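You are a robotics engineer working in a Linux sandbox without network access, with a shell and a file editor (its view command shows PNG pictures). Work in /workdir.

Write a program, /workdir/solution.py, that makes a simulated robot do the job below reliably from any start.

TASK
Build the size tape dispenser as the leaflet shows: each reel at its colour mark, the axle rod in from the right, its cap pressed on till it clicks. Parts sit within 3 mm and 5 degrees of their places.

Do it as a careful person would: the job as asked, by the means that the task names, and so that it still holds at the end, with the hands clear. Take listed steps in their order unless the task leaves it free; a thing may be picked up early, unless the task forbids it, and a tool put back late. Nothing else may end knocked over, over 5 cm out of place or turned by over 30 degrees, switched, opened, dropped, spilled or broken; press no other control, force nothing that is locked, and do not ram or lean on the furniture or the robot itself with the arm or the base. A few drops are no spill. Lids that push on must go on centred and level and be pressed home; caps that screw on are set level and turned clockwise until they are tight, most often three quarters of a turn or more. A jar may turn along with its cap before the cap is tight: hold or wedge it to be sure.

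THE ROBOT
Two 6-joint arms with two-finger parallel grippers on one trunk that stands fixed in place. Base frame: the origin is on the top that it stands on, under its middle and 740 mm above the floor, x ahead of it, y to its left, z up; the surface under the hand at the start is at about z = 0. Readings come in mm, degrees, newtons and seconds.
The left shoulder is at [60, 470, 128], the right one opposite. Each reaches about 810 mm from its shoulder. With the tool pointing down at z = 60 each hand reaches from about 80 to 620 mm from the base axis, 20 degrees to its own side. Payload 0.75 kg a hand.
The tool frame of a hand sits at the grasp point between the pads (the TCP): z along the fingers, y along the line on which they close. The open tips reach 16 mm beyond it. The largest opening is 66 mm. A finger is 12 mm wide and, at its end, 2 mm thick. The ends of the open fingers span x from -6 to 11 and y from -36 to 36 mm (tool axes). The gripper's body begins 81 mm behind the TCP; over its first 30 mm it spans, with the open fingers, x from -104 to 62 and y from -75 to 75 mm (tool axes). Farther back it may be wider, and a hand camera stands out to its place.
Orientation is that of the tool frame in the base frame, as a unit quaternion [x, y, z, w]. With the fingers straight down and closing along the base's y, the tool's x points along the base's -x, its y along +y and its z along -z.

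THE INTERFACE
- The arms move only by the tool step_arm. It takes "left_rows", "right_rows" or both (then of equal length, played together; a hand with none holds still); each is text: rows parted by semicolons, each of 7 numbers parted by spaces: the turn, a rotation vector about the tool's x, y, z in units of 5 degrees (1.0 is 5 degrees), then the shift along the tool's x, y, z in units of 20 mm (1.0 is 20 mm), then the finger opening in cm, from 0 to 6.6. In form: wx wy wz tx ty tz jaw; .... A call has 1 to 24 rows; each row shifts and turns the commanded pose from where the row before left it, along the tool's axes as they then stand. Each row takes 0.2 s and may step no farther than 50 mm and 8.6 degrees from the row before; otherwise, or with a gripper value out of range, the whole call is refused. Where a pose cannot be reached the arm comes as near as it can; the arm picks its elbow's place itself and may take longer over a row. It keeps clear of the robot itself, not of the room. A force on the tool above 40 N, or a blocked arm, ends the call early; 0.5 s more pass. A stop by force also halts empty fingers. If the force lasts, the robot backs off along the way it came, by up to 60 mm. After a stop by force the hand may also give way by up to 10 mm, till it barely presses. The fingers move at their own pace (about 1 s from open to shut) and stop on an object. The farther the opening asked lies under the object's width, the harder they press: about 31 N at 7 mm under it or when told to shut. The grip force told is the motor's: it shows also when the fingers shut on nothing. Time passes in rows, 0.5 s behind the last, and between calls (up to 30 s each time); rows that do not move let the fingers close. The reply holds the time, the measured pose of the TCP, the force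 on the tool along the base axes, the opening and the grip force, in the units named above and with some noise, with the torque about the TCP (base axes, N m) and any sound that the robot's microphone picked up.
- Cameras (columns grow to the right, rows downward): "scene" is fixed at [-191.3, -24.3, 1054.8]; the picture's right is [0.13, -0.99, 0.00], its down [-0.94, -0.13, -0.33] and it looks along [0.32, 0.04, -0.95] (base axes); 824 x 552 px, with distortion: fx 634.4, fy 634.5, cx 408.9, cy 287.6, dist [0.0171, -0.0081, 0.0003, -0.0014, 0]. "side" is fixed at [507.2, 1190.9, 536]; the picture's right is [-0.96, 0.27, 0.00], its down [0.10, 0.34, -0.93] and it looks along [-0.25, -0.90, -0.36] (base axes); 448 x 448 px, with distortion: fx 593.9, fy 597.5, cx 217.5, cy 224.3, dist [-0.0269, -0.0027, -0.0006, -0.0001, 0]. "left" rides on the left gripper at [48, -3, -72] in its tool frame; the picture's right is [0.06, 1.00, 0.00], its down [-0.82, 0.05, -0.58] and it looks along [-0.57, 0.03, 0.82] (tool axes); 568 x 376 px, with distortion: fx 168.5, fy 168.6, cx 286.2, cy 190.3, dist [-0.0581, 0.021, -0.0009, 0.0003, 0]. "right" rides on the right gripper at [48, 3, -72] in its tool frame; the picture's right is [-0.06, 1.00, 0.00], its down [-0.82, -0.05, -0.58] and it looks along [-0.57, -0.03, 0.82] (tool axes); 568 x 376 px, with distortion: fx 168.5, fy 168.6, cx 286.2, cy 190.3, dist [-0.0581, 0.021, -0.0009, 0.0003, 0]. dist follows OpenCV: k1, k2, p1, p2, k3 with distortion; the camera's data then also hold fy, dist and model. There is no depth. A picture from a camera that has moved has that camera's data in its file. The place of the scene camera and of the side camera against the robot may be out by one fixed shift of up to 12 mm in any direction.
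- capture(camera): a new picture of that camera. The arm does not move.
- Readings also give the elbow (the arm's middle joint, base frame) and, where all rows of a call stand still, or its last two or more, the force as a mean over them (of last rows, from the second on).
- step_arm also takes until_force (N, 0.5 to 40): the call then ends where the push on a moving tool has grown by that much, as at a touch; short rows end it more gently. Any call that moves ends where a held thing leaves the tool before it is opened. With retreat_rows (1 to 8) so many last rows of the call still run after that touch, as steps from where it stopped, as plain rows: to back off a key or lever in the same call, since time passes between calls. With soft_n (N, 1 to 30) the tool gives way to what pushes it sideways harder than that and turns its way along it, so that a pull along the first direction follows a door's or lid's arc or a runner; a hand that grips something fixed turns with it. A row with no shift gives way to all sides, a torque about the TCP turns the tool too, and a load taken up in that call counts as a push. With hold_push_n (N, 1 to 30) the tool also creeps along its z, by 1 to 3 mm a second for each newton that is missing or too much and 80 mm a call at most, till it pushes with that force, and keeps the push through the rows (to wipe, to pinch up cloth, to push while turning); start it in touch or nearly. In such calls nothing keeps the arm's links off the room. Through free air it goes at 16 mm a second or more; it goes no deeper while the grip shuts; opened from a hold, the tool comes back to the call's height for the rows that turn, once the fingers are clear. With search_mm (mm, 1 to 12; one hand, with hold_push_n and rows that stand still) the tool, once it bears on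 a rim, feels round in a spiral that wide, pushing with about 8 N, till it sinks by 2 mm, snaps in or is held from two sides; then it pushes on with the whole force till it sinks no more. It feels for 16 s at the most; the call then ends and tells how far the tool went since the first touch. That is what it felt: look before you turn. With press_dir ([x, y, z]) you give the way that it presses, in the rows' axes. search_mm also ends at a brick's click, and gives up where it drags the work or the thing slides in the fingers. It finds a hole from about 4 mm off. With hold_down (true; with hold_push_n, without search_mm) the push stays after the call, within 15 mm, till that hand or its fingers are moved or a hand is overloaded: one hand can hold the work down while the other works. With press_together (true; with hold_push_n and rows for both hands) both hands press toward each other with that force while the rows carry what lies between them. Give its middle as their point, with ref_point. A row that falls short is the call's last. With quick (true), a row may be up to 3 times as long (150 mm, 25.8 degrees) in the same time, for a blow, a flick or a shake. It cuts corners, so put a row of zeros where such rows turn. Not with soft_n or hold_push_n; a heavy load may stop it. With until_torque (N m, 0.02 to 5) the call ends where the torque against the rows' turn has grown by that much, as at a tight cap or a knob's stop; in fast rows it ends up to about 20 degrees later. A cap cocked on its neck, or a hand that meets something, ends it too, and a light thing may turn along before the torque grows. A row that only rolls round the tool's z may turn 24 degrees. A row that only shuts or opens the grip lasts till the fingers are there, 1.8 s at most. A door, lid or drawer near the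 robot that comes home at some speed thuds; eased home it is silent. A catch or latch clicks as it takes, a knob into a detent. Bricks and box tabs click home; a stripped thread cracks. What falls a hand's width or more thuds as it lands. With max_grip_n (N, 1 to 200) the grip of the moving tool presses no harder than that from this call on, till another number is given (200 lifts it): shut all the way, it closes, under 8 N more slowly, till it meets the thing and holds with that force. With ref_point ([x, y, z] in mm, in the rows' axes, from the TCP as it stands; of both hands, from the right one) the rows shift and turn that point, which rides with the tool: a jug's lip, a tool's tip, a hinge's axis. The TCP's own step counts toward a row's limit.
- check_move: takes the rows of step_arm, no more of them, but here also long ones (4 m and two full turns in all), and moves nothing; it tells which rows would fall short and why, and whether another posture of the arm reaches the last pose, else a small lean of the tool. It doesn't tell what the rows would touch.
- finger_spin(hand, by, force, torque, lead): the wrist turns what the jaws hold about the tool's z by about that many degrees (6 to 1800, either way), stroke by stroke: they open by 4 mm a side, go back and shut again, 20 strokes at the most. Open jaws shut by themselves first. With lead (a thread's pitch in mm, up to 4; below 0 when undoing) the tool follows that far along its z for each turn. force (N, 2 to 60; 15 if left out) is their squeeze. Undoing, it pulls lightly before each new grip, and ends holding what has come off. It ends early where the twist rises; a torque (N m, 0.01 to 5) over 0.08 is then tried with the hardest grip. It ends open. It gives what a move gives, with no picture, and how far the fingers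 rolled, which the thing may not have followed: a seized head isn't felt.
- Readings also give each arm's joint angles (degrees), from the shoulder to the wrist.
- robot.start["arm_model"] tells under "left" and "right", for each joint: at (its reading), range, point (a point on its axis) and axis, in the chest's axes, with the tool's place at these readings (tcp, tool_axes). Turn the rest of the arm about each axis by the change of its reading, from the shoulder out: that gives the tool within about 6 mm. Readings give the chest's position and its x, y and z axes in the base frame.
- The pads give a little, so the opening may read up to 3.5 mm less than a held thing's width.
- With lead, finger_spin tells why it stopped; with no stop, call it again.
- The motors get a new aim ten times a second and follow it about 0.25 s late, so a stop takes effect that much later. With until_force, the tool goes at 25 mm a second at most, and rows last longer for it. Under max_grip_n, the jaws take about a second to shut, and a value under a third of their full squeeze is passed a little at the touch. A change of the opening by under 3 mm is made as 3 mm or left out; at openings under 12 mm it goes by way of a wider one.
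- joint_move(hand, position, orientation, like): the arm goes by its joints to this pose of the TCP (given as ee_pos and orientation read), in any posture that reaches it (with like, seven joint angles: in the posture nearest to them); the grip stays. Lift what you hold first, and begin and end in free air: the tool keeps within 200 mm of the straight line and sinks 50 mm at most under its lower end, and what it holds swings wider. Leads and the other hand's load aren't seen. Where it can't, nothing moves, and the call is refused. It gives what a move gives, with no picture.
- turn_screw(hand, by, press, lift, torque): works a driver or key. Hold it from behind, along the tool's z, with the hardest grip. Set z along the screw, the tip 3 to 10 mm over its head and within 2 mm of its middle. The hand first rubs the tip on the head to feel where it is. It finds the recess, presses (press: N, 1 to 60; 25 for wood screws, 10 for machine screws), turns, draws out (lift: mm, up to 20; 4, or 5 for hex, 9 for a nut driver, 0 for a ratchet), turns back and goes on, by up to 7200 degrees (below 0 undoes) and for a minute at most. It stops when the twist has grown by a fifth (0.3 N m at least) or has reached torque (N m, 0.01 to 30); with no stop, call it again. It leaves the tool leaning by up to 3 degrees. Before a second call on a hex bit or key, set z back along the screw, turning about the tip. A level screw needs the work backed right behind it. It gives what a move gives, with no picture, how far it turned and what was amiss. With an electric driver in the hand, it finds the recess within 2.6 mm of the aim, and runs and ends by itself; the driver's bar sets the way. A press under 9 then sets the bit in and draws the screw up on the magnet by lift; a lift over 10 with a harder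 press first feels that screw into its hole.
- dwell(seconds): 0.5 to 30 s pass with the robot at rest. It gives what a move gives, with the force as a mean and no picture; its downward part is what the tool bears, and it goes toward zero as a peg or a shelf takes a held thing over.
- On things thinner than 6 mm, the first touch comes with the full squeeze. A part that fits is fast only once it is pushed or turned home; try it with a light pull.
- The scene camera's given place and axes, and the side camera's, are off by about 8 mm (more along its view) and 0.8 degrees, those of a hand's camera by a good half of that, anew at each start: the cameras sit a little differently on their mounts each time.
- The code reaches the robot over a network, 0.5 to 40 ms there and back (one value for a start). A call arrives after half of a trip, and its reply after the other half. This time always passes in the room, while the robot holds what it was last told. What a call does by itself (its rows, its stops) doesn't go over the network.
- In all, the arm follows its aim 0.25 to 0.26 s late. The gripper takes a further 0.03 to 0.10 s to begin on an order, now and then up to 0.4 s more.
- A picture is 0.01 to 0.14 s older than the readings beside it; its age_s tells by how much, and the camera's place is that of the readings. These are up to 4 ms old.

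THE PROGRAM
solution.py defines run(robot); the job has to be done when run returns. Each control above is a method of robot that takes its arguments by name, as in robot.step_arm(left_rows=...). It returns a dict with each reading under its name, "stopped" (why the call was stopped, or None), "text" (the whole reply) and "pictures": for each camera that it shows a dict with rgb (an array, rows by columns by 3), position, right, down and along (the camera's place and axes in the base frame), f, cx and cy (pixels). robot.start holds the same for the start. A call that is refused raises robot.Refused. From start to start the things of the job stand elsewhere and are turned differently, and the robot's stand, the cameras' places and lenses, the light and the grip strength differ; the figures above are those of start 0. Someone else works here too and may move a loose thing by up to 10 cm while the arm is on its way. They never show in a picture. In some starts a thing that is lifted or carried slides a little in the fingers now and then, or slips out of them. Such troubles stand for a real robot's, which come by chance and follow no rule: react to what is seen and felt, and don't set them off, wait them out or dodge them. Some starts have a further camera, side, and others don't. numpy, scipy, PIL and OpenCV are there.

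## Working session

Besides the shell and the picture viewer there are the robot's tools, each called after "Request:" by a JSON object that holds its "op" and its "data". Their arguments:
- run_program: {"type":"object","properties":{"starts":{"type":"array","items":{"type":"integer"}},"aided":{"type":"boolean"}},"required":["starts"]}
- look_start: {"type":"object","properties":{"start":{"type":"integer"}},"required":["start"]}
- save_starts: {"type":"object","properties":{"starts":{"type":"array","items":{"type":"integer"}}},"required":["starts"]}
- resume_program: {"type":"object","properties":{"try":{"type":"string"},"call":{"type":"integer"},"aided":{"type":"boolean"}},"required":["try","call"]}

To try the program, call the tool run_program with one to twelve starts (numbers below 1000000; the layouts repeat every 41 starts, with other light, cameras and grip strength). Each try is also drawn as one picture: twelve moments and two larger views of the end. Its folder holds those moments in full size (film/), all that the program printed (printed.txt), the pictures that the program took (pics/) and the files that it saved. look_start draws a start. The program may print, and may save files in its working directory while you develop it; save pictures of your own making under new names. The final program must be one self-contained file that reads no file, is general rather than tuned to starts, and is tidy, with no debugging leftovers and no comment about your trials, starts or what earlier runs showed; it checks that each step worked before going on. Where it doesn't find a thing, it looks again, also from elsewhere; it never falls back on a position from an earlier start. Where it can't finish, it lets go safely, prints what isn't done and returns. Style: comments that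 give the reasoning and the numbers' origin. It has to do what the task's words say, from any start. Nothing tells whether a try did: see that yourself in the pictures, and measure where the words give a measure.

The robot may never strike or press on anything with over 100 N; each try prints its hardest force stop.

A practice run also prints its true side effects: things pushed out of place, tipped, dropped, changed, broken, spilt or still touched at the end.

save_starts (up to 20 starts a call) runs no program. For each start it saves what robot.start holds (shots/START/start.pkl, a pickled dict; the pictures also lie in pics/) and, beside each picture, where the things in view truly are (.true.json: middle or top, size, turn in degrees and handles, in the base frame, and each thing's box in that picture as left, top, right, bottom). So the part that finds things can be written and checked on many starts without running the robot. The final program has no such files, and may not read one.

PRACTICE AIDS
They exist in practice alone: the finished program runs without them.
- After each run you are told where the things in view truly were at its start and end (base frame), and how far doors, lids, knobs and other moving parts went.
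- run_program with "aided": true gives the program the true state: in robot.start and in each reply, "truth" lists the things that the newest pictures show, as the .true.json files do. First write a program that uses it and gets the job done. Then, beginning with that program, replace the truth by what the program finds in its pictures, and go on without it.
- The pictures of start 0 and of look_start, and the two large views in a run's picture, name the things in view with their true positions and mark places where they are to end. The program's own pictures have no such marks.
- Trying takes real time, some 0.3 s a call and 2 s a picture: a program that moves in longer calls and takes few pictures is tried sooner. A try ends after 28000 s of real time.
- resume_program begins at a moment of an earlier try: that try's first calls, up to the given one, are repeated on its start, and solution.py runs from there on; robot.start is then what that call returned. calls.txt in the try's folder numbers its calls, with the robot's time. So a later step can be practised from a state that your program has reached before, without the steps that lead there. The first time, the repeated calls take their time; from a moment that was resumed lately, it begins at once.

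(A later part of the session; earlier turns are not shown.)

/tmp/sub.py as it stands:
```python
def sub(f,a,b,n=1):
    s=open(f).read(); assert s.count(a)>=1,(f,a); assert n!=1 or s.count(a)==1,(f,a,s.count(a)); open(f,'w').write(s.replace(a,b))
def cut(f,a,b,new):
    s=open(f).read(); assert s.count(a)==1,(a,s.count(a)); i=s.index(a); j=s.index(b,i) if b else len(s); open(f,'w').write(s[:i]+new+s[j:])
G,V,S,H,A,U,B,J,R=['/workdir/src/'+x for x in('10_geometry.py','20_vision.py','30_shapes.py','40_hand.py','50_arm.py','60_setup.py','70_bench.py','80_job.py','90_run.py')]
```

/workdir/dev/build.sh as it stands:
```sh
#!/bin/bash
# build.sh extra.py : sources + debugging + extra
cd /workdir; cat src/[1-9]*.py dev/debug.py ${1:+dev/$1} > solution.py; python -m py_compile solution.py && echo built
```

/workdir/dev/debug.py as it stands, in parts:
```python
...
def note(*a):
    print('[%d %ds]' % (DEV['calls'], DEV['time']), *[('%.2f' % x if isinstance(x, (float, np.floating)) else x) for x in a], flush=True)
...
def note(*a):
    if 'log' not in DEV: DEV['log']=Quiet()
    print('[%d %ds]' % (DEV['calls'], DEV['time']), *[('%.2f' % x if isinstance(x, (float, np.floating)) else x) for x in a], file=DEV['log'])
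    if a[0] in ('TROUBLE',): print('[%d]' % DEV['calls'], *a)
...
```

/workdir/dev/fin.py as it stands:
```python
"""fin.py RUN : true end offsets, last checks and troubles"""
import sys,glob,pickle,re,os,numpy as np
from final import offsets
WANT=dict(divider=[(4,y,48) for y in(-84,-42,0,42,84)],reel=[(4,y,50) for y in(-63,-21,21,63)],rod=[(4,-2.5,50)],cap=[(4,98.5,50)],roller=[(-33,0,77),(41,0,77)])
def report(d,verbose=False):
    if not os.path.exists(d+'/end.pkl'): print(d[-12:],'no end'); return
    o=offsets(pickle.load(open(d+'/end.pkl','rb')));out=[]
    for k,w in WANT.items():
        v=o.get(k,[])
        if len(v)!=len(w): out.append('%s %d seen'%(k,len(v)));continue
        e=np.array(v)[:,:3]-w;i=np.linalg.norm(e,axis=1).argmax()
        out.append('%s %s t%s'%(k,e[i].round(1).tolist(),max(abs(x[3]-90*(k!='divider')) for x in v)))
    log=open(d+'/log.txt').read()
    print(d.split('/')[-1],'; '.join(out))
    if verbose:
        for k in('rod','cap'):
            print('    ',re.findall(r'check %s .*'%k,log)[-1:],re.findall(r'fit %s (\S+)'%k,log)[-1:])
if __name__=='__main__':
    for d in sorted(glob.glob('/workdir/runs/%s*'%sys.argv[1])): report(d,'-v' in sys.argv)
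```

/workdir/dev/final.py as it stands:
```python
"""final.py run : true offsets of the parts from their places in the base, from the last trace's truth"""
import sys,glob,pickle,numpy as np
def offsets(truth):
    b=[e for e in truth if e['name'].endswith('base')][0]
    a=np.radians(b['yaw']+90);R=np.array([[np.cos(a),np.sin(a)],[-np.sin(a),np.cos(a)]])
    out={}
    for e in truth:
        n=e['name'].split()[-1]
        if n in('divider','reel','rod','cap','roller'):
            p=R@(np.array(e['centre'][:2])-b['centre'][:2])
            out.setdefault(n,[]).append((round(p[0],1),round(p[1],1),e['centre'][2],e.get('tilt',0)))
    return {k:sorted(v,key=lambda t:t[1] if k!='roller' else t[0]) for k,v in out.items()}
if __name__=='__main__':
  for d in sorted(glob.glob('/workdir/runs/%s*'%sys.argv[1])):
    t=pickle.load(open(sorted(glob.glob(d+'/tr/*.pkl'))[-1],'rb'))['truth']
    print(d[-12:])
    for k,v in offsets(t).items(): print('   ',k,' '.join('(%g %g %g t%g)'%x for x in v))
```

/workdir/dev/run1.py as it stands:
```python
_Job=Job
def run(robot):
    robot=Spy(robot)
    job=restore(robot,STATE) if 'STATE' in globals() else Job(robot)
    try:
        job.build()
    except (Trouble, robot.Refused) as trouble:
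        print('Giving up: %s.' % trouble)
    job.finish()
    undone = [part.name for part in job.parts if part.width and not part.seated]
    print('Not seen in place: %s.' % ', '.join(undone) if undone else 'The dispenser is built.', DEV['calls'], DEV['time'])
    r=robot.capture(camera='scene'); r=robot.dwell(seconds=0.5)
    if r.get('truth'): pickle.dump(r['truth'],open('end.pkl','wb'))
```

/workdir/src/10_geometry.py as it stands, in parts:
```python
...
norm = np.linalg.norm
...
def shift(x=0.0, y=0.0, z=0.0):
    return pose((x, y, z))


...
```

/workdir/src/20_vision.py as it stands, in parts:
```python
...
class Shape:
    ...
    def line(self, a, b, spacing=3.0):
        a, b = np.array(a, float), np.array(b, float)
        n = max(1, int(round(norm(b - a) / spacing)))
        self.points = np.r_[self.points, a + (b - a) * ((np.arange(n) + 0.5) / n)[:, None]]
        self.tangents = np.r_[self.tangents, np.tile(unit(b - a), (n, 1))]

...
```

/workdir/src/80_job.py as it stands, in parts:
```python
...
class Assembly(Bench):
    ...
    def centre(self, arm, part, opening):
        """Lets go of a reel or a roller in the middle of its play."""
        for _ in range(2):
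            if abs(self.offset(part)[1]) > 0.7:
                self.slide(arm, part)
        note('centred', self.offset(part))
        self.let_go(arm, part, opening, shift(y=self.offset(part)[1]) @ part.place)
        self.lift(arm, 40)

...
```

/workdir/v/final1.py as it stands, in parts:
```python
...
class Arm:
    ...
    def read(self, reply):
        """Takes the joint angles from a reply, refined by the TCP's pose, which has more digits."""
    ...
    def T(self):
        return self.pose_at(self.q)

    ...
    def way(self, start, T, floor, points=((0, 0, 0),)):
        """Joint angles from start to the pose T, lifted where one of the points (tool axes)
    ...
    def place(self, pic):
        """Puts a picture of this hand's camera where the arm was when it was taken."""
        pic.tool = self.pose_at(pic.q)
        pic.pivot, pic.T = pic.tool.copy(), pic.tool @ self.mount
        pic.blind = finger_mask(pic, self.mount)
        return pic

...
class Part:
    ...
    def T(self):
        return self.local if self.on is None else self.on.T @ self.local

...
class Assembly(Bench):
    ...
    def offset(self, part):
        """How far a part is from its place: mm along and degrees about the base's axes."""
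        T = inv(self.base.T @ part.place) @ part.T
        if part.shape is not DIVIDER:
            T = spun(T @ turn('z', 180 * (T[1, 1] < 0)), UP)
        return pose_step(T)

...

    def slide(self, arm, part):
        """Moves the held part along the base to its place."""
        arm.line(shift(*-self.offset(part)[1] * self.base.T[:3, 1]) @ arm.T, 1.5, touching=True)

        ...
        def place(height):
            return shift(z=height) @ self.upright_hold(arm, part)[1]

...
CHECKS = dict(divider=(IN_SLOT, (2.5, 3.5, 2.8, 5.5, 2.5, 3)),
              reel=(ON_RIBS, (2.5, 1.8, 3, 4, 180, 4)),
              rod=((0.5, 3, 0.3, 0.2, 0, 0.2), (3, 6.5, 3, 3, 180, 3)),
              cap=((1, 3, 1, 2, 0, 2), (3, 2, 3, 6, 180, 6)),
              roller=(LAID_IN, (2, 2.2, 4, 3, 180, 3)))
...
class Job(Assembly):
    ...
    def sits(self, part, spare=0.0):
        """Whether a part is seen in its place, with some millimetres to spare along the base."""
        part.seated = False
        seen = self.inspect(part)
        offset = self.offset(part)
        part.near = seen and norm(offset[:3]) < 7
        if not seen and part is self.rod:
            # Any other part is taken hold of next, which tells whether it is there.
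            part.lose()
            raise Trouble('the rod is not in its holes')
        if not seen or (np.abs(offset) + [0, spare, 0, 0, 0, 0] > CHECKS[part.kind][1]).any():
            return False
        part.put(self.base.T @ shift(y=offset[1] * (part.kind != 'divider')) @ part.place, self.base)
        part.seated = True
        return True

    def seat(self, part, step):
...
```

```bash
cd /workdir/dev; python fin.py 036 | cut -c1-220; python fin.py 032 | cut -c1-200;  python fin.py 033 | cut -c1-200; cd ..; for d in runs/03[2-4]*; do grep -h "TROUBLE" $d/log.txt | sed "s|^|${d#runs/} |" | cut -c1-120; done | head -50
```

```text
036_start70 divider [-0.6, -0.9, 0.0] t0; reel [1.9, 0.3, 0.0] t0; rod [21.2, -306.6, -25.0] t8; cap [238.0, -340.2, -40.0] t90; roller [-8.7, -387.8, -51.0] t0
036_start71 divider [1.7, -1.1, 0.0] t4; reel [2.7, 0.6, 0.0] t0; rod [0.7, -1.0, -1.0] t0; cap [1.3, -0.5, -1.0] t0; roller [3.9, -123.6, -22.0] t24
036_start72 divider [0.4, -0.8, 0.0] t1; reel [1.5, -2.3, 0.0] t0; rod [0.1, -0.4, -1.0] t0; cap [-220.1, -106.7, -39.0] t2; roller [78.4, -348.1, -51.0] t0
036_start73 divider [1.0, 0.0, 0.0] t0; reel [-1578.0, -97.0, -762.0] t90; rod [6.0, -411.5, -24.0] t0; cap [79.0, -370.5, -32.0] t90; roller [-31.0, -376.0, -51.0] t0
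036_start74 divider [0.0, -1.0, 0.0] t2; reel [1.0, 1.0, 0.0] t0; rod [0.0, -3.5, -1.0] t0; cap [-133.0, 13.5, -39.0] t0; roller [-31.0, -377.0, -51.0] t0
036_start75 divider [1.1, -1.1, 0.0] t0; reel [1.6, -1.2, 0.0] t0; rod [0.5, -1.0, -1.0] t0; cap [-121.0, -105.8, -39.0] t3; roller [11.6, -387.5, -51.0] t0
036_start76 divider [-0.9, 0.2, 0.0] t0; reel [-1.7, 0.1, 0.0] t0; rod [0.1, 0.6, -1.0] t0; cap [-150.3, -62.6, -40.0] t90; roller [-0.5, -386.8, -51.0] t0
036_start77 divider [1.5, 0.1, 0.0] t0; reel [-1043.5, -833.3, -762.0] t0; rod [21.1, -404.1, -24.0] t0; cap [127.5, -356.2, -32.0] t90; roller [-16.6, -368.6, -51.0] t0
032_start44 divider [1.0, 0.0, 0.0] t0; reel [2.0, 0.0, 0.0] t0; rod [1.0, 0.5, -1.0] t0; cap [-1.0, 1.5, -1.0] t0; roller [0.0, -1.0, 0.0] t0
032_start48 divider [-1.6, -0.7, 0.0] t0; reel [-1.3, -2.2, 0.0] t0; rod [0.3, -1.5, -1.0] t0; cap [-1.9, -1.8, -1.0] t0; roller [-0.2, -2.2, 0.0] t0
032_start49 divider [1.0, 0.0, 0.0] t0; reel [0.0, 2.0, -1.0] t0; rod [1.0, 0.5, -1.0] t0; cap [1.0, 0.5, -1.0] t0; roller [0.0, 2.0, 0.0] t0
032_start51 divider [37.4, 253.3, -5.0] t0; reel [117.6, -282.2, -30.0] t90; rod [124.6, -435.0, -24.0] t0; cap [220.4, -403.1, -32.0] t90; roller [84.3, -399.6, -51.0] t0
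032_start56 divider [0.6, 0.9, 0.0] t1; reel [2.1, 0.9, 0.0] t0; rod [1.0, 0.4, -1.0] t0; cap [0.7, 1.4, -1.0] t0; roller [1.0, -1.4, 0.0] t0
032_start57 divider [0.1, 0.5, 0.0] t0; reel [-0.7, 1.1, -1.0] t0; rod [0.1, 0.8, -1.0] t0; cap [-0.9, 1.0, -1.0] t0; roller [0.0, 0.9, 0.0] t0
032_start58 divider [1.6, 0.8, 0.0] t1; reel [1.9, 1.8, -1.0] t0; rod [0.9, -0.7, -1.0] t0; cap [0.4, -0.6, -1.0] t0; roller [0.1, 1.6, 0.0] t0
032_start59 divider [0.4, -2.0, 0.0] t3; reel [0.3, 4.9, 0.0] t0; rod [-144.7, -79.7, -42.0] t3; cap [-309.5, 254.6, -40.0] t90; roller [217.3, -242.7, -51.0] t0
033_start59 divider [1.3, 0.1, 0.0] t1; reel [0.6, -0.8, -1.0] t0; rod [0.3, -1.1, -1.0] t0; cap [263.1, -375.3, -40.0] t90; roller [10.8, -397.0, -51.0] t0
032_start44 [135 230s] TROUBLE the divider does not sit right
032_start49 [546 778s] TROUBLE the blue reel does not sit right
032_start51 [63 140s] TROUBLE the holder is not where it was
032_start51 [72 166s] TROUBLE the holder is not where it was
032_start51 [81 193s] TROUBLE the holder is not where it was
032_start51 [90 220s] TROUBLE the holder is not where it was
032_start51 [99 248s] TROUBLE the holder is not where it was
032_start51 [108 276s] TROUBLE the holder is not where it was
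032_start56 [667 969s] TROUBLE there is no room to grasp the cap
032_start56 [892 1319s] TROUBLE the roller does not sit right
032_start56 [989 1478s] TROUBLE the roller does not sit right
032_start57 [331 492s] TROUBLE the right arm was stopped: stopped in row 1 (right hand): the force on the tool changed b
032_start59 [643 927s] TROUBLE the rod does not sit right
032_start59 [789 1182s] TROUBLE the rod does not sit right
032_start59 [856 1300s] TROUBLE the rod does not sit right
032_start59 [922 1417s] TROUBLE the rod does not sit right
032_start59 [988 1532s] TROUBLE the rod does not sit right
032_start59 [1056 1651s] TROUBLE the rod does not sit right
032_start59 [1330 2024s] TROUBLE the left arm was stopped: stopped in row 1 (left hand): the force on the tool passed it
032_start59 [1552 2306s] TROUBLE the cap does not snap on
032_start59 [1784 2591s] TROUBLE the cap does not snap on
032_start59 [2052 2915s] TROUBLE the cap does not snap on
032_start59 [2067 2943s] TROUBLE the right arm did not get where it was sent
032_start59 [2081 2972s] TROUBLE the right arm did not get where it was sent
034_start51 [602 872s] TROUBLE the cap was not between the fingers
034_start59 [572 859s] TROUBLE the green reel does not sit right
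034_start60 [589 860s] TROUBLE the base is not where it was
034_start60 [670 1023s] TROUBLE there is no free place for the cap
034_start60 [675 1035s] TROUBLE there is no free place for the cap
034_start60 [678 1042s] TROUBLE there is no free place for the cap
034_start60 [681 1050s] TROUBLE there is no free place for the cap
034_start60 [684 1058s] TROUBLE there is no free place for the cap
034_start60 [687 1065s] TROUBLE there is no free place for the cap
034_start62 [28 61s] TROUBLE the views of the base do not agree, as if it had been moved
034_start64 [736 1129s] TROUBLE the board is not where it was
034_start68 [597 883s] TROUBLE the base is not where it was
034_start69 [738 1109s] TROUBLE the cap was not between the fingers
```

```bash
cd /workdir; cp -r src v/src_final1; cat > /tmp/e4.py <<'EOF'
exec(open('/tmp/sub.py').read())
cut(J,"    def slide(self, arm, part):","        note('centred'",'''    def slack(self, part):
        """How far a part is from its place in the ways that nothing holds it: along the base,
        and a reel also across it, where its ribs leave it about 2 mm either way."""
        return self.offset(part)[:3] * [part.kind == 'reel', 1, 0]

    def slide(self, arm, part):
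        """Moves the held part over the base to its place."""
        arm.line(shift(*-self.base.T[:3, :3] @ self.slack(part)) @ arm.T, 1.5, touching=True)

    def centre(self, arm, part, opening):
        """Lets go of a reel or a roller in the middle of its play."""
        for _ in range(2):
            if np.abs(self.slack(part)).max() > 0.7:
                self.slide(arm, part)
''')
sub(R,"""        if not seen or (np.abs(offset) + [0, spare, 0, 0, 0, 0] > CHECKS[part.kind][1]).any():
            return False
""","""        if not seen or (np.abs(offset) + [0, spare, 0, 0, 0, 0] > CHECKS[part.kind][1]).any():
            return False
        # A reel can be off both ways at once; 2.5 mm leaves half a millimetre for the measurement.
        if part.kind == 'reel' and norm(self.slack(part)) + spare > 2.5:
            return False
""")
EOF
python /tmp/e4.py; dev/build.sh run1.py
```

```text
built
```

Request:
{"op": "run_program", "data": {"starts": [86,87,88,89,90,92,93,94,96,97,98,99], "aided": true}}

```text
start 86: the program ran to its end; ended at 1384 s after 881 calls; force stops 0; side effects: none; picture: runs/042_start86/film.png
truly, at the start (base frame, mm): tape dispenser base middle [337.0, 50.0, 14.0], turned -90.0 degrees; plywood divider middle [328.0, 408.0, 43.0], turned -93.0 degrees; plywood divider middle [326.0, 366.0, 43.0], turned -93.0 degrees; plywood divider middle [324.0, 324.0, 43.0], turned -93.0 degrees; plywood divider middle [322.0, 282.0, 43.0], turned -93.0 degrees; plywood divider middle [320.0, 241.0, 43.0], turned -93.0 degrees; size tape reel middle [348.0, -227.0, 20.0], turned -94.0 degrees; size tape reel middle [270.0, -140.0, 20.0], turned -54.0 degrees; size tape reel middle [424.0, -122.0, 20.0], turned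 55.0 degrees; size tape reel middle [264.0, -221.0, 20.0], turned 26.0 degrees; axle rod middle [327.0, -361.0, 26.0], turned -94.0 degrees; guide roller middle [332.0, -286.0, 26.0], turned -94.0 degrees; guide roller middle [329.0, -324.0, 26.0], turned -94.0 degrees; end cap middle [558.0, -209.0, 10.0], turned 29.0 degrees; reel board middle [335.0, -246.0, 13.0], turned -94.0 degrees; tape dispenser leaflet middle [596.0, 52.0, 133.0], turned -90.0 degrees
truly, at the end (base frame, mm): tape dispenser base middle [337.0, 50.0, 14.0], turned -90.0 degrees; plywood divider middle [341.0, 134.0, 48.0], turned -90.0 degrees; plywood divider middle [341.0, 92.0, 48.0], turned -90.0 degrees; plywood divider middle [341.0, 50.0, 48.0], turned -90.0 degrees; plywood divider middle [341.0, 8.0, 48.0], turned -90.0 degrees; plywood divider middle [341.0, -34.0, 48.0], turned -90.0 degrees; size tape reel middle [342.0, 113.0, 50.0], turned -180.0 degrees; size tape reel middle [340.0, 72.0, 50.0], turned -179.0 degrees; size tape reel middle [341.0, 29.0, 49.0], turned -180.0 degrees; size tape reel middle [340.0, -13.0, 50.0], turned -180.0 degrees; axle rod middle [341.0, 46.0, 49.0], turned 0.0 degrees; guide roller middle [378.0, 50.0, 77.0], turned 0.0 degrees; guide roller middle [304.0, 49.0, 77.0], turned 0.0 degrees; end cap middle [341.0, 148.0, 49.0], turned 180.0 degrees; hemmed pair of shorts middle [331.0, -526.0, 32.0], its own corners (two of the hem, then the upper outer ends) [[317.0, -507.0, 1.0], [319.0, -589.0, 1.0], [383.0, -585.0, 3.0], [384.0, -465.0, 2.0]], the middle of its top edge [394.0, -523.0, 2.0], 16% lying open; teal t-shirt middle [380.0, 635.0, 32.0], its own corners (two of the hem, then the upper outer ends) [[301.0, 630.0, 1.0], [373.0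, 638.0, 1.0], [429.0, 536.0, 1.0], [325.0, 711.0, 1.0]], the middle of its top edge [464.0, 612.0, 5.0], 20% lying open
The dispenser is built. 879 1383.3

start 87: the program ran to its end; ended at 1225 s after 801 calls; force stops 0; side effects: none; picture: runs/042_start87/film.png
truly, at the start (base frame, mm): tape dispenser base middle [328.0, 25.0, 14.0], turned -86.0 degrees; plywood divider middle [346.0, 367.0, 43.0], turned -101.0 degrees; plywood divider middle [338.0, 326.0, 43.0], turned -101.0 degrees; plywood divider middle [329.0, 285.0, 43.0], turned -101.0 degrees; plywood divider middle [321.0, 244.0, 43.0], turned -101.0 degrees; plywood divider middle [313.0, 203.0, 43.0], turned -101.0 degrees; size tape reel middle [359.0, -280.0, 20.0], turned -90.0 degrees; size tape reel middle [275.0, -198.0, 20.0], turned -50.0 degrees; size tape reel middle [359.0, -198.0, 20.0], turned -10.0 degrees; size tape reel middle [110.0, -212.0, 12.0], turned -175.0 degrees; axle rod middle [347.0, -415.0, 26.0], turned -90.0 degrees; guide roller middle [347.0, -339.0, 26.0], turned -90.0 degrees; guide roller middle [347.0, -377.0, 26.0], turned -90.0 degrees; end cap middle [421.0, -303.0, 18.0], turned 122.0 degrees; reel board middle [347.0, -300.0, 13.0], turned -90.0 degrees; tape dispenser leaflet middle [596.0, 13.0, 133.0], turned -91.0 degrees
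truly, at the end (base frame, mm): tape dispenser base middle [328.0, 25.0, 14.0], turned -86.0 degrees; plywood divider middle [325.0, 109.0, 48.0], turned -86.0 degrees; plywood divider middle [328.0, 67.0, 48.0], turned -86.0 degrees; plywood divider middle [332.0, 26.0, 48.0], turned -86.0 degrees; plywood divider middle [335.0, -16.0, 48.0], turned -86.0 degrees; plywood divider middle [338.0, -58.0, 48.0], turned -85.0 degrees; size tape reel middle [327.0, 89.0, 49.0], turned -176.0 degrees; size tape reel middle [328.0, 46.0, 50.0], turned 4.0 degrees; size tape reel middle [335.0, 5.0, 50.0], turned 4.0 degrees; size tape reel middle [337.0, -38.0, 49.0], turned -176.0 degrees; axle rod middle [332.0, 24.0, 49.0], turned 4.0 degrees; guide roller middle [368.0, 29.0, 77.0], turned 4.0 degrees; guide roller middle [294.0, 24.0, 77.0], turned 4.0 degrees; end cap middle [324.0, 125.0, 49.0], turned -176.0 degrees; hemmed pair of shorts middle [332.0, -576.0, 32.0], its own corners (two of the hem, then the upper outer ends) [[317.0, -557.0, 1.0], [319.0, -639.0, 1.0], [383.0, -635.0, 3.0], [384.0, -515.0, 2.0]], the middle of its top edge [394.0, -573.0, 2.0], 16% lying open; teal t-shirt middle [380.0, 585.0, 32.0], its own corners (two of the hem, then the upper outer ends) [[301.0, 580.0, 1.0], [373.0, 588.0, 1.0], [429.0, 486.0, 1.0], [325.0, 661.0, 1.0]], the middle of its top edge [464.0, 562.0, 5.0], 20% lying open
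The dispenser is built. 799 1224.0

start 88: the program ran to its end; ended at 1368 s after 901 calls; force stops 0; side effects: none; picture: runs/042_start88/film.png
truly, at the start (base frame, mm): tape dispenser base middle [278.0, -61.0, 14.0], turned -96.0 degrees; plywood divider middle [277.0, 314.0, 43.0], turned -90.0 degrees; plywood divider middle [277.0, 272.0, 43.0], turned -90.0 degrees; plywood divider middle [277.0, 230.0, 43.0], turned -90.0 degrees; plywood divider middle [277.0, 188.0, 43.0], turned -90.0 degrees; plywood divider middle [277.0, 146.0, 43.0], turned -90.0 degrees; size tape reel middle [309.0, -330.0, 20.0], turned -90.0 degrees; size tape reel middle [225.0, -248.0, 20.0], turned -50.0 degrees; size tape reel middle [384.0, -247.0, 20.0], turned 105.0 degrees; size tape reel middle [225.0, -330.0, 20.0], turned 30.0 degrees; axle rod middle [297.0, -465.0, 26.0], turned -90.0 degrees; guide roller middle [297.0, -389.0, 26.0], turned -90.0 degrees; guide roller middle [297.0, -427.0, 26.0], turned -90.0 degrees; end cap middle [483.0, -411.0, 10.0], turned 53.0 degrees; tape dispenser leaflet middle [556.0, -73.0, 133.0], turned -95.0 degrees; reel board middle [297.0, -350.0, 13.0], turned -90.0 degrees
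truly, at the end (base frame, mm): tape dispenser base middle [278.0, -61.0, 14.0], turned -96.0 degrees; plywood divider middle [291.0, 22.0, 48.0], turned -96.0 degrees; plywood divider middle [287.0, -20.0, 48.0], turned -96.0 degrees; plywood divider middle [282.0, -61.0, 48.0], turned -96.0 degrees; plywood divider middle [278.0, -103.0, 48.0], turned -96.0 degrees; plywood divider middle [273.0, -145.0, 48.0], turned -96.0 degrees; size tape reel middle [288.0, 2.0, 50.0], turned -6.0 degrees; size tape reel middle [284.0, -39.0, 49.0], turned -7.0 degrees; size tape reel middle [280.0, -82.0, 49.0], turned 174.0 degrees; size tape reel middle [275.0, -124.0, 49.0], turned 174.0 degrees; axle rod middle [282.0, -64.0, 49.0], turned -6.0 degrees; guide roller middle [319.0, -64.0, 77.0], turned -6.0 degrees; guide roller middle [246.0, -56.0, 77.0], turned -6.0 degrees; end cap middle [293.0, 37.0, 49.0], turned 174.0 degrees; teal t-shirt middle [330.0, 534.0, 32.0], its own corners (two of the hem, then the upper outer ends) [[251.0, 530.0, 1.0], [323.0, 538.0, 1.0], [379.0, 436.0, 1.0], [275.0, 611.0, 1.0]], the middle of its top edge [414.0, 512.0, 5.0], 20% lying open; hemmed pair of shorts middle [282.0, -626.0, 32.0], its own corners (two of the hem, then the upper outer ends) [[267.0, -607.0, 1.0], [269.0, -689.0, 1.0], [333.0, -685.0, 3.0], [334.0, -565.0, 2.0]], the middle of its top edge [344.0, -623.0, 2.0], 16% lying open
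The dispenser is built. 899 1367.1

start 89: the program ran to its end; ended at 1264 s after 836 calls; force stops 0; side effects: none; picture: runs/042_start89/film.png
truly, at the start (base frame, mm): tape dispenser base middle [281.0, -43.0, 14.0], turned -78.0 degrees; plywood divider middle [296.0, 317.0, 43.0], turned -102.0 degrees; plywood divider middle [287.0, 276.0, 43.0], turned -102.0 degrees; plywood divider middle [279.0, 235.0, 43.0], turned -102.0 degrees; plywood divider middle [270.0, 194.0, 43.0], turned -102.0 degrees; plywood divider middle [261.0, 153.0, 43.0], turned -102.0 degrees; size tape reel middle [309.0, -330.0, 20.0], turned -90.0 degrees; size tape reel middle [184.0, -210.0, 18.0], turned -2.0 degrees; size tape reel middle [309.0, -248.0, 20.0], turned -10.0 degrees; size tape reel middle [225.0, -330.0, 20.0], turned 30.0 degrees; axle rod middle [297.0, -465.0, 26.0], turned -90.0 degrees; guide roller middle [297.0, -389.0, 26.0], turned -90.0 degrees; guide roller middle [297.0, -427.0, 26.0], turned -90.0 degrees; end cap middle [439.0, -305.0, 10.0], turned -119.0 degrees; teal t-shirt middle [330.0, 534.0, 32.0], its own corners (two of the hem, then the upper outer ends) [[251.0, 530.0, 1.0], [323.0, 538.0, 1.0], [379.0, 436.0, 1.0], [275.0, 611.0, 1.0]], the middle of its top edge [414.0, 512.0, 5.0], 20% lying open; reel board middle [297.0, -350.0, 13.0], turned -90.0 degrees
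truly, at the end (base frame, mm): tape dispenser base middle [280.0, -43.0, 14.0], turned -78.0 degrees; plywood divider middle [266.0, 40.0, 48.0], turned -78.0 degrees; plywood divider middle [275.0, -1.0, 48.0], turned -78.0 degrees; plywood divider middle [284.0, -42.0, 48.0], turned -78.0 degrees; plywood divider middle [293.0, -83.0, 48.0], turned -78.0 degrees; plywood divider middle [302.0, -125.0, 48.0], turned -78.0 degrees; size tape reel middle [271.0, 20.0, 49.0], turned -168.0 degrees; size tape reel middle [280.0, -23.0, 50.0], turned 10.0 degrees; size tape reel middle [288.0, -63.0, 50.0], turned 12.0 degrees; size tape reel middle [298.0, -104.0, 50.0], turned -167.0 degrees; axle rod middle [284.0, -45.0, 49.0], turned 12.0 degrees; guide roller middle [320.0, -36.0, 77.0], turned 12.0 degrees; guide roller middle [248.0, -51.0, 77.0], turned 12.0 degrees; end cap middle [263.0, 54.0, 49.0], turned -168.0 degrees; teal t-shirt middle [330.0, 534.0, 32.0], its own corners (two of the hem, then the upper outer ends) [[251.0, 530.0, 1.0], [323.0, 538.0, 1.0], [379.0, 436.0, 1.0], [275.0, 611.0, 1.0]], the middle of its top edge [414.0, 512.0, 5.0], 20% lying open; hemmed pair of shorts middle [281.0, -626.0, 32.0], its own corners (two of the hem, then the upper outer ends) [[267.0, -607.0, 1.0], [269.0, -690.0, 1.0], [333.0, -686.0, 3.0], [334.0, -565.0, 2.0]], the middle of its top edge [344.0, -623.0, 2.0], 16% lying open
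The dispenser is built. 834 1263.0

start 90: the program ran to its end; ended at 1269 s after 820 calls; force stops 0; side effects: none; picture: runs/042_start90/film.png
truly, at the start (base frame, mm): tape dispenser base middle [287.0, 50.0, 14.0], turned -90.0 degrees; plywood divider middle [277.0, 414.0, 43.0], turned -90.0 degrees; plywood divider middle [277.0, 372.0, 43.0], turned -90.0 degrees; plywood divider middle [277.0, 330.0, 43.0], turned -90.0 degrees; plywood divider middle [277.0, 288.0, 43.0], turned -90.0 degrees; plywood divider middle [277.0, 246.0, 43.0], turned -90.0 degrees; size tape reel middle [309.0, -230.0, 20.0], turned -90.0 degrees; size tape reel middle [217.0, -123.0, 20.0], turned 15.0 degrees; size tape reel middle [339.0, -113.0, 20.0], turned -89.0 degrees; size tape reel middle [225.0, -230.0, 20.0], turned 30.0 degrees; axle rod middle [297.0, -365.0, 26.0], turned -90.0 degrees; guide roller middle [297.0, -289.0, 26.0], turned -90.0 degrees; guide roller middle [297.0, -327.0, 26.0], turned -90.0 degrees; end cap middle [463.0, -168.0, 10.0], turned 150.0 degrees; reel board middle [297.0, -250.0, 13.0], turned -90.0 degrees; tape dispenser leaflet middle [542.0, 80.0, 133.0], turned -86.0 degrees
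truly, at the end (base frame, mm): tape dispenser base middle [287.0, 50.0, 14.0], turned -90.0 degrees; plywood divider middle [292.0, 134.0, 48.0], turned -90.0 degrees; plywood divider middle [292.0, 92.0, 48.0], turned -90.0 degrees; plywood divider middle [292.0, 50.0, 48.0], turned -90.0 degrees; plywood divider middle [292.0, 8.0, 48.0], turned -90.0 degrees; plywood divider middle [292.0, -34.0, 48.0], turned -90.0 degrees; size tape reel middle [292.0, 112.0, 49.0], turned 180.0 degrees; size tape reel middle [292.0, 71.0, 50.0], turned 0.0 degrees; size tape reel middle [292.0, 30.0, 49.0], turned -180.0 degrees; size tape reel middle [292.0, -13.0, 49.0], turned 180.0 degrees; axle rod middle [292.0, 47.0, 49.0], turned 0.0 degrees; guide roller middle [329.0, 52.0, 77.0], turned 0.0 degrees; guide roller middle [255.0, 50.0, 77.0], turned 0.0 degrees; end cap middle [292.0, 148.0, 49.0], turned -180.0 degrees; hemmed pair of shorts middle [281.0, -526.0, 32.0], its own corners (two of the hem, then the upper outer ends) [[267.0, -507.0, 1.0], [269.0, -590.0, 1.0], [333.0, -586.0, 3.0], [334.0, -465.0, 2.0]], the middle of its top edge [344.0, -523.0, 2.0], 16% lying open; teal t-shirt middle [330.0, 634.0, 32.0], its own corners (two of the hem, then the upper outer ends) [[251.0, 630.0, 1.0], [323.0, 638.0, 1.0], [379.0, 536.0, 1.0], [275.0, 711.0, 1.0]], the middle of its top edge [414.0, 612.0, 5.0], 20% lying open
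The dispenser is built. 818 1268.0

start 92: the program ran to its end; ended at 1120 s after 752 calls; force stops 0; side effects: none; picture: runs/042_start92/film.png
truly, at the start (base frame, mm): tape dispenser base middle [336.0, 19.0, 14.0], turned -99.0 degrees; plywood divider middle [324.0, 369.0, 43.0], turned -92.0 degrees; plywood divider middle [322.0, 327.0, 43.0], turned -92.0 degrees; plywood divider middle [320.0, 285.0, 43.0], turned -92.0 degrees; plywood divider middle [319.0, 243.0, 43.0], turned -92.0 degrees; plywood divider middle [317.0, 201.0, 43.0], turned -92.0 degrees; size tape reel middle [363.0, -275.0, 20.0], turned -90.0 degrees; size tape reel middle [149.0, -201.0, 12.0], turned -9.0 degrees; size tape reel middle [363.0, -193.0, 20.0], turned -10.0 degrees; size tape reel middle [277.0, -219.0, 20.0], turned -123.0 degrees; axle rod middle [351.0, -411.0, 26.0], turned -90.0 degrees; guide roller middle [351.0, -335.0, 26.0], turned -90.0 degrees; guide roller middle [351.0, -373.0, 26.0], turned -90.0 degrees; end cap middle [458.0, -287.0, 18.0], turned -88.0 degrees; tape dispenser leaflet middle [593.0, 11.0, 133.0], turned -90.0 degrees; divider holder middle [320.0, 285.0, 10.0], turned -92.0 degrees
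truly, at the end (base frame, mm): tape dispenser base middle [336.0, 19.0, 14.0], turned -99.0 degrees; plywood divider middle [352.0, 101.0, 48.0], turned -99.0 degrees; plywood divider middle [346.0, 60.0, 48.0], turned -99.0 degrees; plywood divider middle [340.0, 18.0, 48.0], turned -99.0 degrees; plywood divider middle [334.0, -23.0, 48.0], turned -98.0 degrees; plywood divider middle [327.0, -65.0, 48.0], turned -99.0 degrees; size tape reel middle [350.0, 81.0, 50.0], turned -9.0 degrees; size tape reel middle [344.0, 39.0, 50.0], turned -9.0 degrees; size tape reel middle [337.0, -2.0, 49.0], turned -9.0 degrees; size tape reel middle [329.0, -45.0, 50.0], turned 171.0 degrees; axle rod middle [339.0, 15.0, 49.0], turned -8.0 degrees; guide roller middle [376.0, 12.0, 77.0], turned -8.0 degrees; guide roller middle [303.0, 24.0, 77.0], turned -9.0 degrees; end cap middle [354.0, 115.0, 49.0], turned 172.0 degrees; hemmed pair of shorts middle [332.0, -576.0, 32.0], its own corners (two of the hem, then the upper outer ends) [[317.0, -557.0, 1.0], [319.0, -639.0, 1.0], [383.0, -635.0, 3.0], [384.0, -515.0, 2.0]], the middle of its top edge [394.0, -573.0, 2.0], 16% lying open; teal t-shirt middle [380.0, 585.0, 32.0], its own corners (two of the hem, then the upper outer ends) [[301.0, 580.0, 1.0], [373.0, 588.0, 1.0], [429.0, 486.0, 1.0], [325.0, 661.0, 1.0]], the middle of its top edge [464.0, 562.0, 5.0], 20% lying open
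The dispenser is built. 750 1118.8

start 93: the program ran to its end; ended at 1326 s after 867 calls; force stops 0; side effects: none; picture: runs/042_start93/film.png
truly, at the start (base frame, mm): tape dispenser base middle [337.0, 4.0, 14.0], turned -90.0 degrees; plywood divider middle [360.0, 353.0, 43.0], turned -110.0 degrees; plywood divider middle [346.0, 314.0, 43.0], turned -110.0 degrees; plywood divider middle [332.0, 274.0, 43.0], turned -110.0 degrees; plywood divider middle [318.0, 235.0, 43.0], turned -110.0 degrees; plywood divider middle [303.0, 195.0, 43.0], turned -110.0 degrees; size tape reel middle [359.0, -280.0, 20.0], turned -90.0 degrees; size tape reel middle [275.0, -198.0, 20.0], turned -50.0 degrees; size tape reel middle [359.0, -198.0, 20.0], turned -10.0 degrees; size tape reel middle [275.0, -280.0, 20.0], turned 30.0 degrees; axle rod middle [347.0, -415.0, 26.0], turned -90.0 degrees; guide roller middle [347.0, -339.0, 26.0], turned -90.0 degrees; guide roller middle [347.0, -377.0, 26.0], turned -90.0 degrees; end cap middle [520.0, -268.0, 10.0], turned 69.0 degrees; reel board middle [347.0, -300.0, 13.0], turned -90.0 degrees; tape dispenser leaflet middle [577.0, 26.0, 133.0], turned -89.0 degrees
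truly, at the end (base frame, mm): tape dispenser base middle [337.0, 4.0, 14.0], turned -90.0 degrees; plywood divider middle [342.0, 87.0, 48.0], turned -90.0 degrees; plywood divider middle [342.0, 46.0, 48.0], turned -90.0 degrees; plywood divider middle [342.0, 3.0, 48.0], turned -90.0 degrees; plywood divider middle [341.0, -38.0, 48.0], turned -90.0 degrees; plywood divider middle [341.0, -80.0, 48.0], turned -90.0 degrees; size tape reel middle [342.0, 67.0, 49.0], turned 180.0 degrees; size tape reel middle [342.0, 24.0, 50.0], turned 0.0 degrees; size tape reel middle [342.0, -16.0, 49.0], turned 180.0 degrees; size tape reel middle [340.0, -58.0, 49.0], turned -180.0 degrees; axle rod middle [342.0, 0.0, 49.0], turned 0.0 degrees; guide roller middle [378.0, 3.0, 77.0], turned 0.0 degrees; guide roller middle [304.0, 3.0, 77.0], turned 0.0 degrees; end cap middle [342.0, 102.0, 49.0], turned 0.0 degrees; hemmed pair of shorts middle [331.0, -576.0, 32.0], its own corners (two of the hem, then the upper outer ends) [[317.0, -557.0, 1.0], [319.0, -640.0, 1.0], [383.0, -636.0, 3.0], [384.0, -515.0, 2.0]], the middle of its top edge [394.0, -573.0, 2.0], 16% lying open; teal t-shirt middle [380.0, 584.0, 32.0], its own corners (two of the hem, then the upper outer ends) [[301.0, 580.0, 1.0], [373.0, 588.0, 1.0], [429.0, 486.0, 1.0], [325.0, 661.0, 1.0]], the middle of its top edge [464.0, 562.0, 5.0], 20% lying open
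The dispenser is built. 865 1324.8

start 94: the program ran to its end; ended at 1279 s after 881 calls; force stops 0; side effects: none; picture: runs/042_start94/film.png
truly, at the start (base frame, mm): tape dispenser base middle [334.0, 6.0, 14.0], turned -77.0 degrees; plywood divider middle [327.0, 364.0, 43.0], turned -90.0 degrees; plywood divider middle [327.0, 322.0, 43.0], turned -90.0 degrees; plywood divider middle [327.0, 280.0, 43.0], turned -90.0 degrees; plywood divider middle [327.0, 238.0, 43.0], turned -90.0 degrees; plywood divider middle [327.0, 196.0, 43.0], turned -90.0 degrees; size tape reel middle [346.0, -283.0, 20.0], turned -86.0 degrees; size tape reel middle [251.0, -184.0, 20.0], turned -10.0 degrees; size tape reel middle [328.0, -182.0, 20.0], turned 95.0 degrees; size tape reel middle [263.0, -289.0, 20.0], turned 34.0 degrees; axle rod middle [343.0, -419.0, 26.0], turned -86.0 degrees; guide roller middle [338.0, -343.0, 26.0], turned -86.0 degrees; guide roller middle [341.0, -381.0, 26.0], turned -86.0 degrees; end cap middle [436.0, -225.0, 18.0], turned 161.0 degrees; reel board middle [336.0, -304.0, 13.0], turned -86.0 degrees; tape dispenser leaflet middle [601.0, -15.0, 133.0], turned -96.0 degrees
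truly, at the end (base frame, mm): tape dispenser base middle [333.0, 7.0, 14.0], turned -77.0 degrees; plywood divider middle [318.0, 90.0, 48.0], turned -77.0 degrees; plywood divider middle [327.0, 49.0, 48.0], turned -77.0 degrees; plywood divider middle [337.0, 8.0, 48.0], turned -77.0 degrees; plywood divider middle [346.0, -33.0, 48.0], turned -77.0 degrees; plywood divider middle [355.0, -74.0, 48.0], turned -77.0 degrees; size tape reel middle [324.0, 70.0, 50.0], turned -166.0 degrees; size tape reel middle [332.0, 29.0, 50.0], turned 13.0 degrees; size tape reel middle [342.0, -11.0, 50.0], turned 13.0 degrees; size tape reel middle [350.0, -54.0, 50.0], turned -167.0 degrees; axle rod middle [337.0, 6.0, 49.0], turned 13.0 degrees; guide roller middle [373.0, 16.0, 77.0], turned 13.0 degrees; guide roller middle [301.0, 1.0, 77.0], turned 13.0 degrees; end cap middle [315.0, 105.0, 49.0], turned -167.0 degrees; hemmed pair of shorts middle [332.0, -576.0, 32.0], its own corners (two of the hem, then the upper outer ends) [[317.0, -557.0, 1.0], [319.0, -639.0, 1.0], [383.0, -635.0, 3.0], [384.0, -515.0, 2.0]], the middle of its top edge [394.0, -573.0, 2.0], 16% lying open; teal t-shirt middle [380.0, 585.0, 32.0], its own corners (two of the hem, then the upper outer ends) [[301.0, 580.0, 1.0], [373.0, 588.0, 1.0], [429.0, 486.0, 1.0], [325.0, 661.0, 1.0]], the middle of its top edge [464.0, 562.0, 5.0], 20% lying open
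The dispenser is built. 879 1277.6

start 96: the program ran to its end; ended at 1328 s after 896 calls; force stops 0; side effects: none; picture: runs/042_start96/film.png
truly, at the start (base frame, mm): tape dispenser base middle [337.0, 0.0, 14.0], turned -90.0 degrees; plywood divider middle [323.0, 367.0, 43.0], turned -90.0 degrees; plywood divider middle [323.0, 325.0, 43.0], turned -90.0 degrees; plywood divider middle [323.0, 283.0, 43.0], turned -90.0 degrees; plywood divider middle [323.0, 241.0, 43.0], turned -90.0 degrees; plywood divider middle [323.0, 199.0, 43.0], turned -90.0 degrees; size tape reel middle [359.0, -280.0, 20.0], turned -90.0 degrees; size tape reel middle [205.0, -106.0, 12.0], turned -99.0 degrees; size tape reel middle [400.0, -168.0, 20.0], turned -113.0 degrees; size tape reel middle [86.0, -169.0, 12.0], turned -30.0 degrees; axle rod middle [347.0, -415.0, 26.0], turned -90.0 degrees; guide roller middle [347.0, -339.0, 26.0], turned -90.0 degrees; guide roller middle [347.0, -377.0, 26.0], turned -90.0 degrees; end cap middle [425.0, -282.0, 18.0], turned 2.0 degrees; reel board middle [347.0, -300.0, 13.0], turned -90.0 degrees; tape dispenser leaflet middle [605.0, -16.0, 133.0], turned -86.0 degrees
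truly, at the end (base frame, mm): tape dispenser base middle [338.0, -2.0, 14.0], turned -90.0 degrees; plywood divider middle [341.0, 82.0, 48.0], turned -90.0 degrees; plywood divider middle [341.0, 40.0, 48.0], turned -90.0 degrees; plywood divider middle [341.0, -2.0, 48.0], turned -90.0 degrees; plywood divider middle [342.0, -44.0, 48.0], turned -90.0 degrees; plywood divider middle [342.0, -86.0, 48.0], turned -90.0 degrees; size tape reel middle [340.0, 62.0, 50.0], turned 0.0 degrees; size tape reel middle [341.0, 19.0, 49.0], turned -180.0 degrees; size tape reel middle [340.0, -24.0, 50.0], turned 180.0 degrees; size tape reel middle [342.0, -65.0, 49.0], turned -177.0 degrees; axle rod middle [341.0, -5.0, 49.0], turned 0.0 degrees; guide roller middle [379.0, -2.0, 77.0], turned 0.0 degrees; guide roller middle [305.0, -4.0, 77.0], turned 0.0 degrees; end cap middle [341.0, 97.0, 49.0], turned -180.0 degrees; hemmed pair of shorts middle [332.0, -576.0, 32.0], its own corners (two of the hem, then the upper outer ends) [[317.0, -557.0, 1.0], [319.0, -639.0, 1.0], [383.0, -635.0, 3.0], [384.0, -515.0, 2.0]], the middle of its top edge [394.0, -573.0, 2.0], 16% lying open; teal t-shirt middle [380.0, 585.0, 32.0], its own corners (two of the hem, then the upper outer ends) [[301.0, 580.0, 1.0], [373.0, 588.0, 1.0], [429.0, 486.0, 1.0], [325.0, 661.0, 1.0]], the middle of its top edge [464.0, 562.0, 5.0], 20% lying open
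[422] TROUBLE the yellow reel is not where it was
Looking again: the yellow reel is not where it was.
The dispenser is built. 894 1327.4

start 97: the program ran to its end; ended at 1233 s after 823 calls; force stops 0; side effects: none; picture: runs/042_start97/film.png
truly, at the start (base frame, mm): tape dispenser base middle [278.0, 27.0, 14.0], turned -89.0 degrees; plywood divider middle [275.0, 360.0, 43.0], turned -90.0 degrees; plywood divider middle [275.0, 318.0, 43.0], turned -90.0 degrees; plywood divider middle [275.0, 276.0, 43.0], turned -90.0 degrees; plywood divider middle [275.0, 234.0, 43.0], turned -90.0 degrees; plywood divider middle [275.0, 192.0, 43.0], turned -90.0 degrees; size tape reel middle [309.0, -280.0, 20.0], turned -90.0 degrees; size tape reel middle [170.0, -194.0, 18.0], turned 144.0 degrees; size tape reel middle [282.0, -150.0, 18.0], turned -3.0 degrees; size tape reel middle [56.0, -201.0, 12.0], turned -165.0 degrees; axle rod middle [297.0, -415.0, 26.0], turned -90.0 degrees; guide roller middle [297.0, -339.0, 26.0], turned -90.0 degrees; guide roller middle [297.0, -377.0, 26.0], turned -90.0 degrees; end cap middle [408.0, -294.0, 18.0], turned 21.0 degrees; tape dispenser leaflet middle [555.0, 22.0, 133.0], turned -87.0 degrees; reel board middle [297.0, -300.0, 13.0], turned -90.0 degrees
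truly, at the end (base frame, mm): tape dispenser base middle [278.0, 27.0, 14.0], turned -89.0 degrees; plywood divider middle [281.0, 111.0, 48.0], turned -89.0 degrees; plywood divider middle [281.0, 69.0, 48.0], turned -89.0 degrees; plywood divider middle [282.0, 26.0, 48.0], turned -89.0 degrees; plywood divider middle [283.0, -16.0, 48.0], turned -89.0 degrees; plywood divider middle [283.0, -58.0, 48.0], turned -89.0 degrees; size tape reel middle [281.0, 89.0, 49.0], turned 1.0 degrees; size tape reel middle [281.0, 48.0, 49.0], turned -179.0 degrees; size tape reel middle [282.0, 4.0, 49.0], turned 0.0 degrees; size tape reel middle [282.0, -36.0, 49.0], turned -179.0 degrees; axle rod middle [282.0, 24.0, 49.0], turned 1.0 degrees; guide roller middle [319.0, 26.0, 77.0], turned 1.0 degrees; guide roller middle [245.0, 26.0, 77.0], turned 1.0 degrees; end cap middle [280.0, 125.0, 49.0], turned -179.0 degrees; hemmed pair of shorts middle [282.0, -576.0, 32.0], its own corners (two of the hem, then the upper outer ends) [[267.0, -557.0, 1.0], [269.0, -639.0, 1.0], [333.0, -635.0, 3.0], [334.0, -515.0, 2.0]], the middle of its top edge [344.0, -573.0, 2.0], 16% lying open; teal t-shirt middle [330.0, 584.0, 32.0], its own corners (two of the hem, then the upper outer ends) [[251.0, 580.0, 1.0], [323.0, 588.0, 1.0], [379.0, 486.0, 1.0], [275.0, 661.0, 1.0]], the middle of its top edge [414.0, 562.0, 5.0], 20% lying open
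The dispenser is built. 821 1232.1

start 98: the program ran to its end; ended at 1305 s after 870 calls; force stops 0; side effects: none; picture: runs/042_start98/film.png
truly, at the start (base frame, mm): tape dispenser base middle [331.0, -17.0, 14.0], turned -94.0 degrees; plywood divider middle [327.0, 364.0, 43.0], turned -90.0 degrees; plywood divider middle [327.0, 322.0, 43.0], turned -90.0 degrees; plywood divider middle [327.0, 280.0, 43.0], turned -90.0 degrees; plywood divider middle [327.0, 238.0, 43.0], turned -90.0 degrees; plywood divider middle [327.0, 196.0, 43.0], turned -90.0 degrees; size tape reel middle [354.0, -277.0, 20.0], turned -88.0 degrees; size tape reel middle [266.0, -198.0, 20.0], turned -48.0 degrees; size tape reel middle [425.0, -189.0, 20.0], turned -136.0 degrees; size tape reel middle [270.0, -280.0, 20.0], turned 32.0 degrees; axle rod middle [347.0, -413.0, 26.0], turned -88.0 degrees; guide roller middle [344.0, -337.0, 26.0], turned -88.0 degrees; guide roller middle [345.0, -375.0, 26.0], turned -88.0 degrees; end cap middle [615.0, -257.0, 10.0], turned 157.0 degrees; reel board middle [342.0, -297.0, 13.0], turned -88.0 degrees; tape dispenser leaflet middle [585.0, 25.0, 133.0], turned -88.0 degrees
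truly, at the end (base frame, mm): tape dispenser base middle [331.0, -16.0, 14.0], turned -94.0 degrees; plywood divider middle [342.0, 67.0, 48.0], turned -94.0 degrees; plywood divider middle [339.0, 26.0, 48.0], turned -94.0 degrees; plywood divider middle [335.0, -17.0, 48.0], turned -94.0 degrees; plywood divider middle [332.0, -58.0, 48.0], turned -94.0 degrees; plywood divider middle [329.0, -100.0, 48.0], turned -94.0 degrees; size tape reel middle [340.0, 46.0, 49.0], turned 176.0 degrees; size tape reel middle [336.0, 5.0, 49.0], turned -4.0 degrees; size tape reel middle [335.0, -38.0, 50.0], turned 177.0 degrees; size tape reel middle [330.0, -80.0, 49.0], turned 176.0 degrees; axle rod middle [335.0, -19.0, 49.0], turned -4.0 degrees; guide roller middle [372.0, -20.0, 77.0], turned 176.0 degrees; guide roller middle [299.0, -13.0, 77.0], turned -4.0 degrees; end cap middle [343.0, 82.0, 49.0], turned 176.0 degrees; hemmed pair of shorts middle [331.0, -576.0, 32.0], its own corners (two of the hem, then the upper outer ends) [[317.0, -557.0, 1.0], [319.0, -640.0, 1.0], [383.0, -636.0, 3.0], [384.0, -515.0, 2.0]], the middle of its top edge [394.0, -573.0, 2.0], 16% lying open; teal t-shirt middle [380.0, 584.0, 32.0], its own corners (two of the hem, then the upper outer ends) [[301.0, 580.0, 1.0], [373.0, 588.0, 1.0], [429.0, 486.0, 1.0], [325.0, 661.0, 1.0]], the middle of its top edge [464.0, 562.0, 5.0], 20% lying open
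The dispenser is built. 868 1304.3

start 99: the program ran to its end; ended at 1161 s after 771 calls; force stops 0; side effects: none; picture: runs/042_start99/film.png
truly, at the start (base frame, mm): tape dispenser base middle [331.0, 23.0, 14.0], turned -88.0 degrees; plywood divider middle [328.0, 372.0, 43.0], turned -95.0 degrees; plywood divider middle [325.0, 330.0, 43.0], turned -95.0 degrees; plywood divider middle [321.0, 288.0, 43.0], turned -95.0 degrees; plywood divider middle [317.0, 246.0, 43.0], turned -95.0 degrees; plywood divider middle [313.0, 204.0, 43.0], turned -95.0 degrees; size tape reel middle [359.0, -280.0, 20.0], turned -90.0 degrees; size tape reel middle [194.0, -92.0, 12.0], turned -111.0 degrees; size tape reel middle [359.0, -198.0, 20.0], turned -10.0 degrees; size tape reel middle [268.0, -262.0, 20.0], turned -27.0 degrees; axle rod middle [347.0, -415.0, 26.0], turned -90.0 degrees; guide roller middle [347.0, -339.0, 26.0], turned -90.0 degrees; guide roller middle [347.0, -377.0, 26.0], turned -90.0 degrees; end cap middle [495.0, -256.0, 10.0], turned -110.0 degrees; reel board middle [347.0, -300.0, 13.0], turned -90.0 degrees; tape dispenser leaflet middle [588.0, 10.0, 133.0], turned -92.0 degrees
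truly, at the end (base frame, mm): tape dispenser base middle [331.0, 23.0, 14.0], turned -88.0 degrees; plywood divider middle [332.0, 108.0, 48.0], turned -88.0 degrees; plywood divider middle [334.0, 65.0, 48.0], turned -88.0 degrees; plywood divider middle [336.0, 23.0, 48.0], turned -88.0 degrees; plywood divider middle [337.0, -18.0, 48.0], turned -88.0 degrees; plywood divider middle [339.0, -61.0, 48.0], turned -88.0 degrees; size tape reel middle [332.0, 87.0, 50.0], turned -178.0 degrees; size tape reel middle [334.0, 45.0, 50.0], turned -177.0 degrees; size tape reel middle [338.0, 2.0, 50.0], turned 2.0 degrees; size tape reel middle [336.0, -40.0, 50.0], turned -178.0 degrees; axle rod middle [336.0, 20.0, 49.0], turned 2.0 degrees; guide roller middle [373.0, 25.0, 77.0], turned 2.0 degrees; guide roller middle [299.0, 21.0, 77.0], turned 2.0 degrees; end cap middle [332.0, 121.0, 49.0], turned 2.0 degrees; hemmed pair of shorts middle [331.0, -576.0, 32.0], its own corners (two of the hem, then the upper outer ends) [[317.0, -557.0, 1.0], [319.0, -640.0, 1.0], [383.0, -636.0, 3.0], [384.0, -515.0, 2.0]], the middle of its top edge [394.0, -573.0, 2.0], 16% lying open; teal t-shirt middle [380.0, 584.0, 32.0], its own corners (two of the hem, then the upper outer ends) [[301.0, 580.0, 1.0], [373.0, 588.0, 1.0], [429.0, 486.0, 1.0], [325.0, 661.0, 1.0]], the middle of its top edge [464.0, 562.0, 5.0], 20% lying open
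The dispenser is built. 769 1160.3
```

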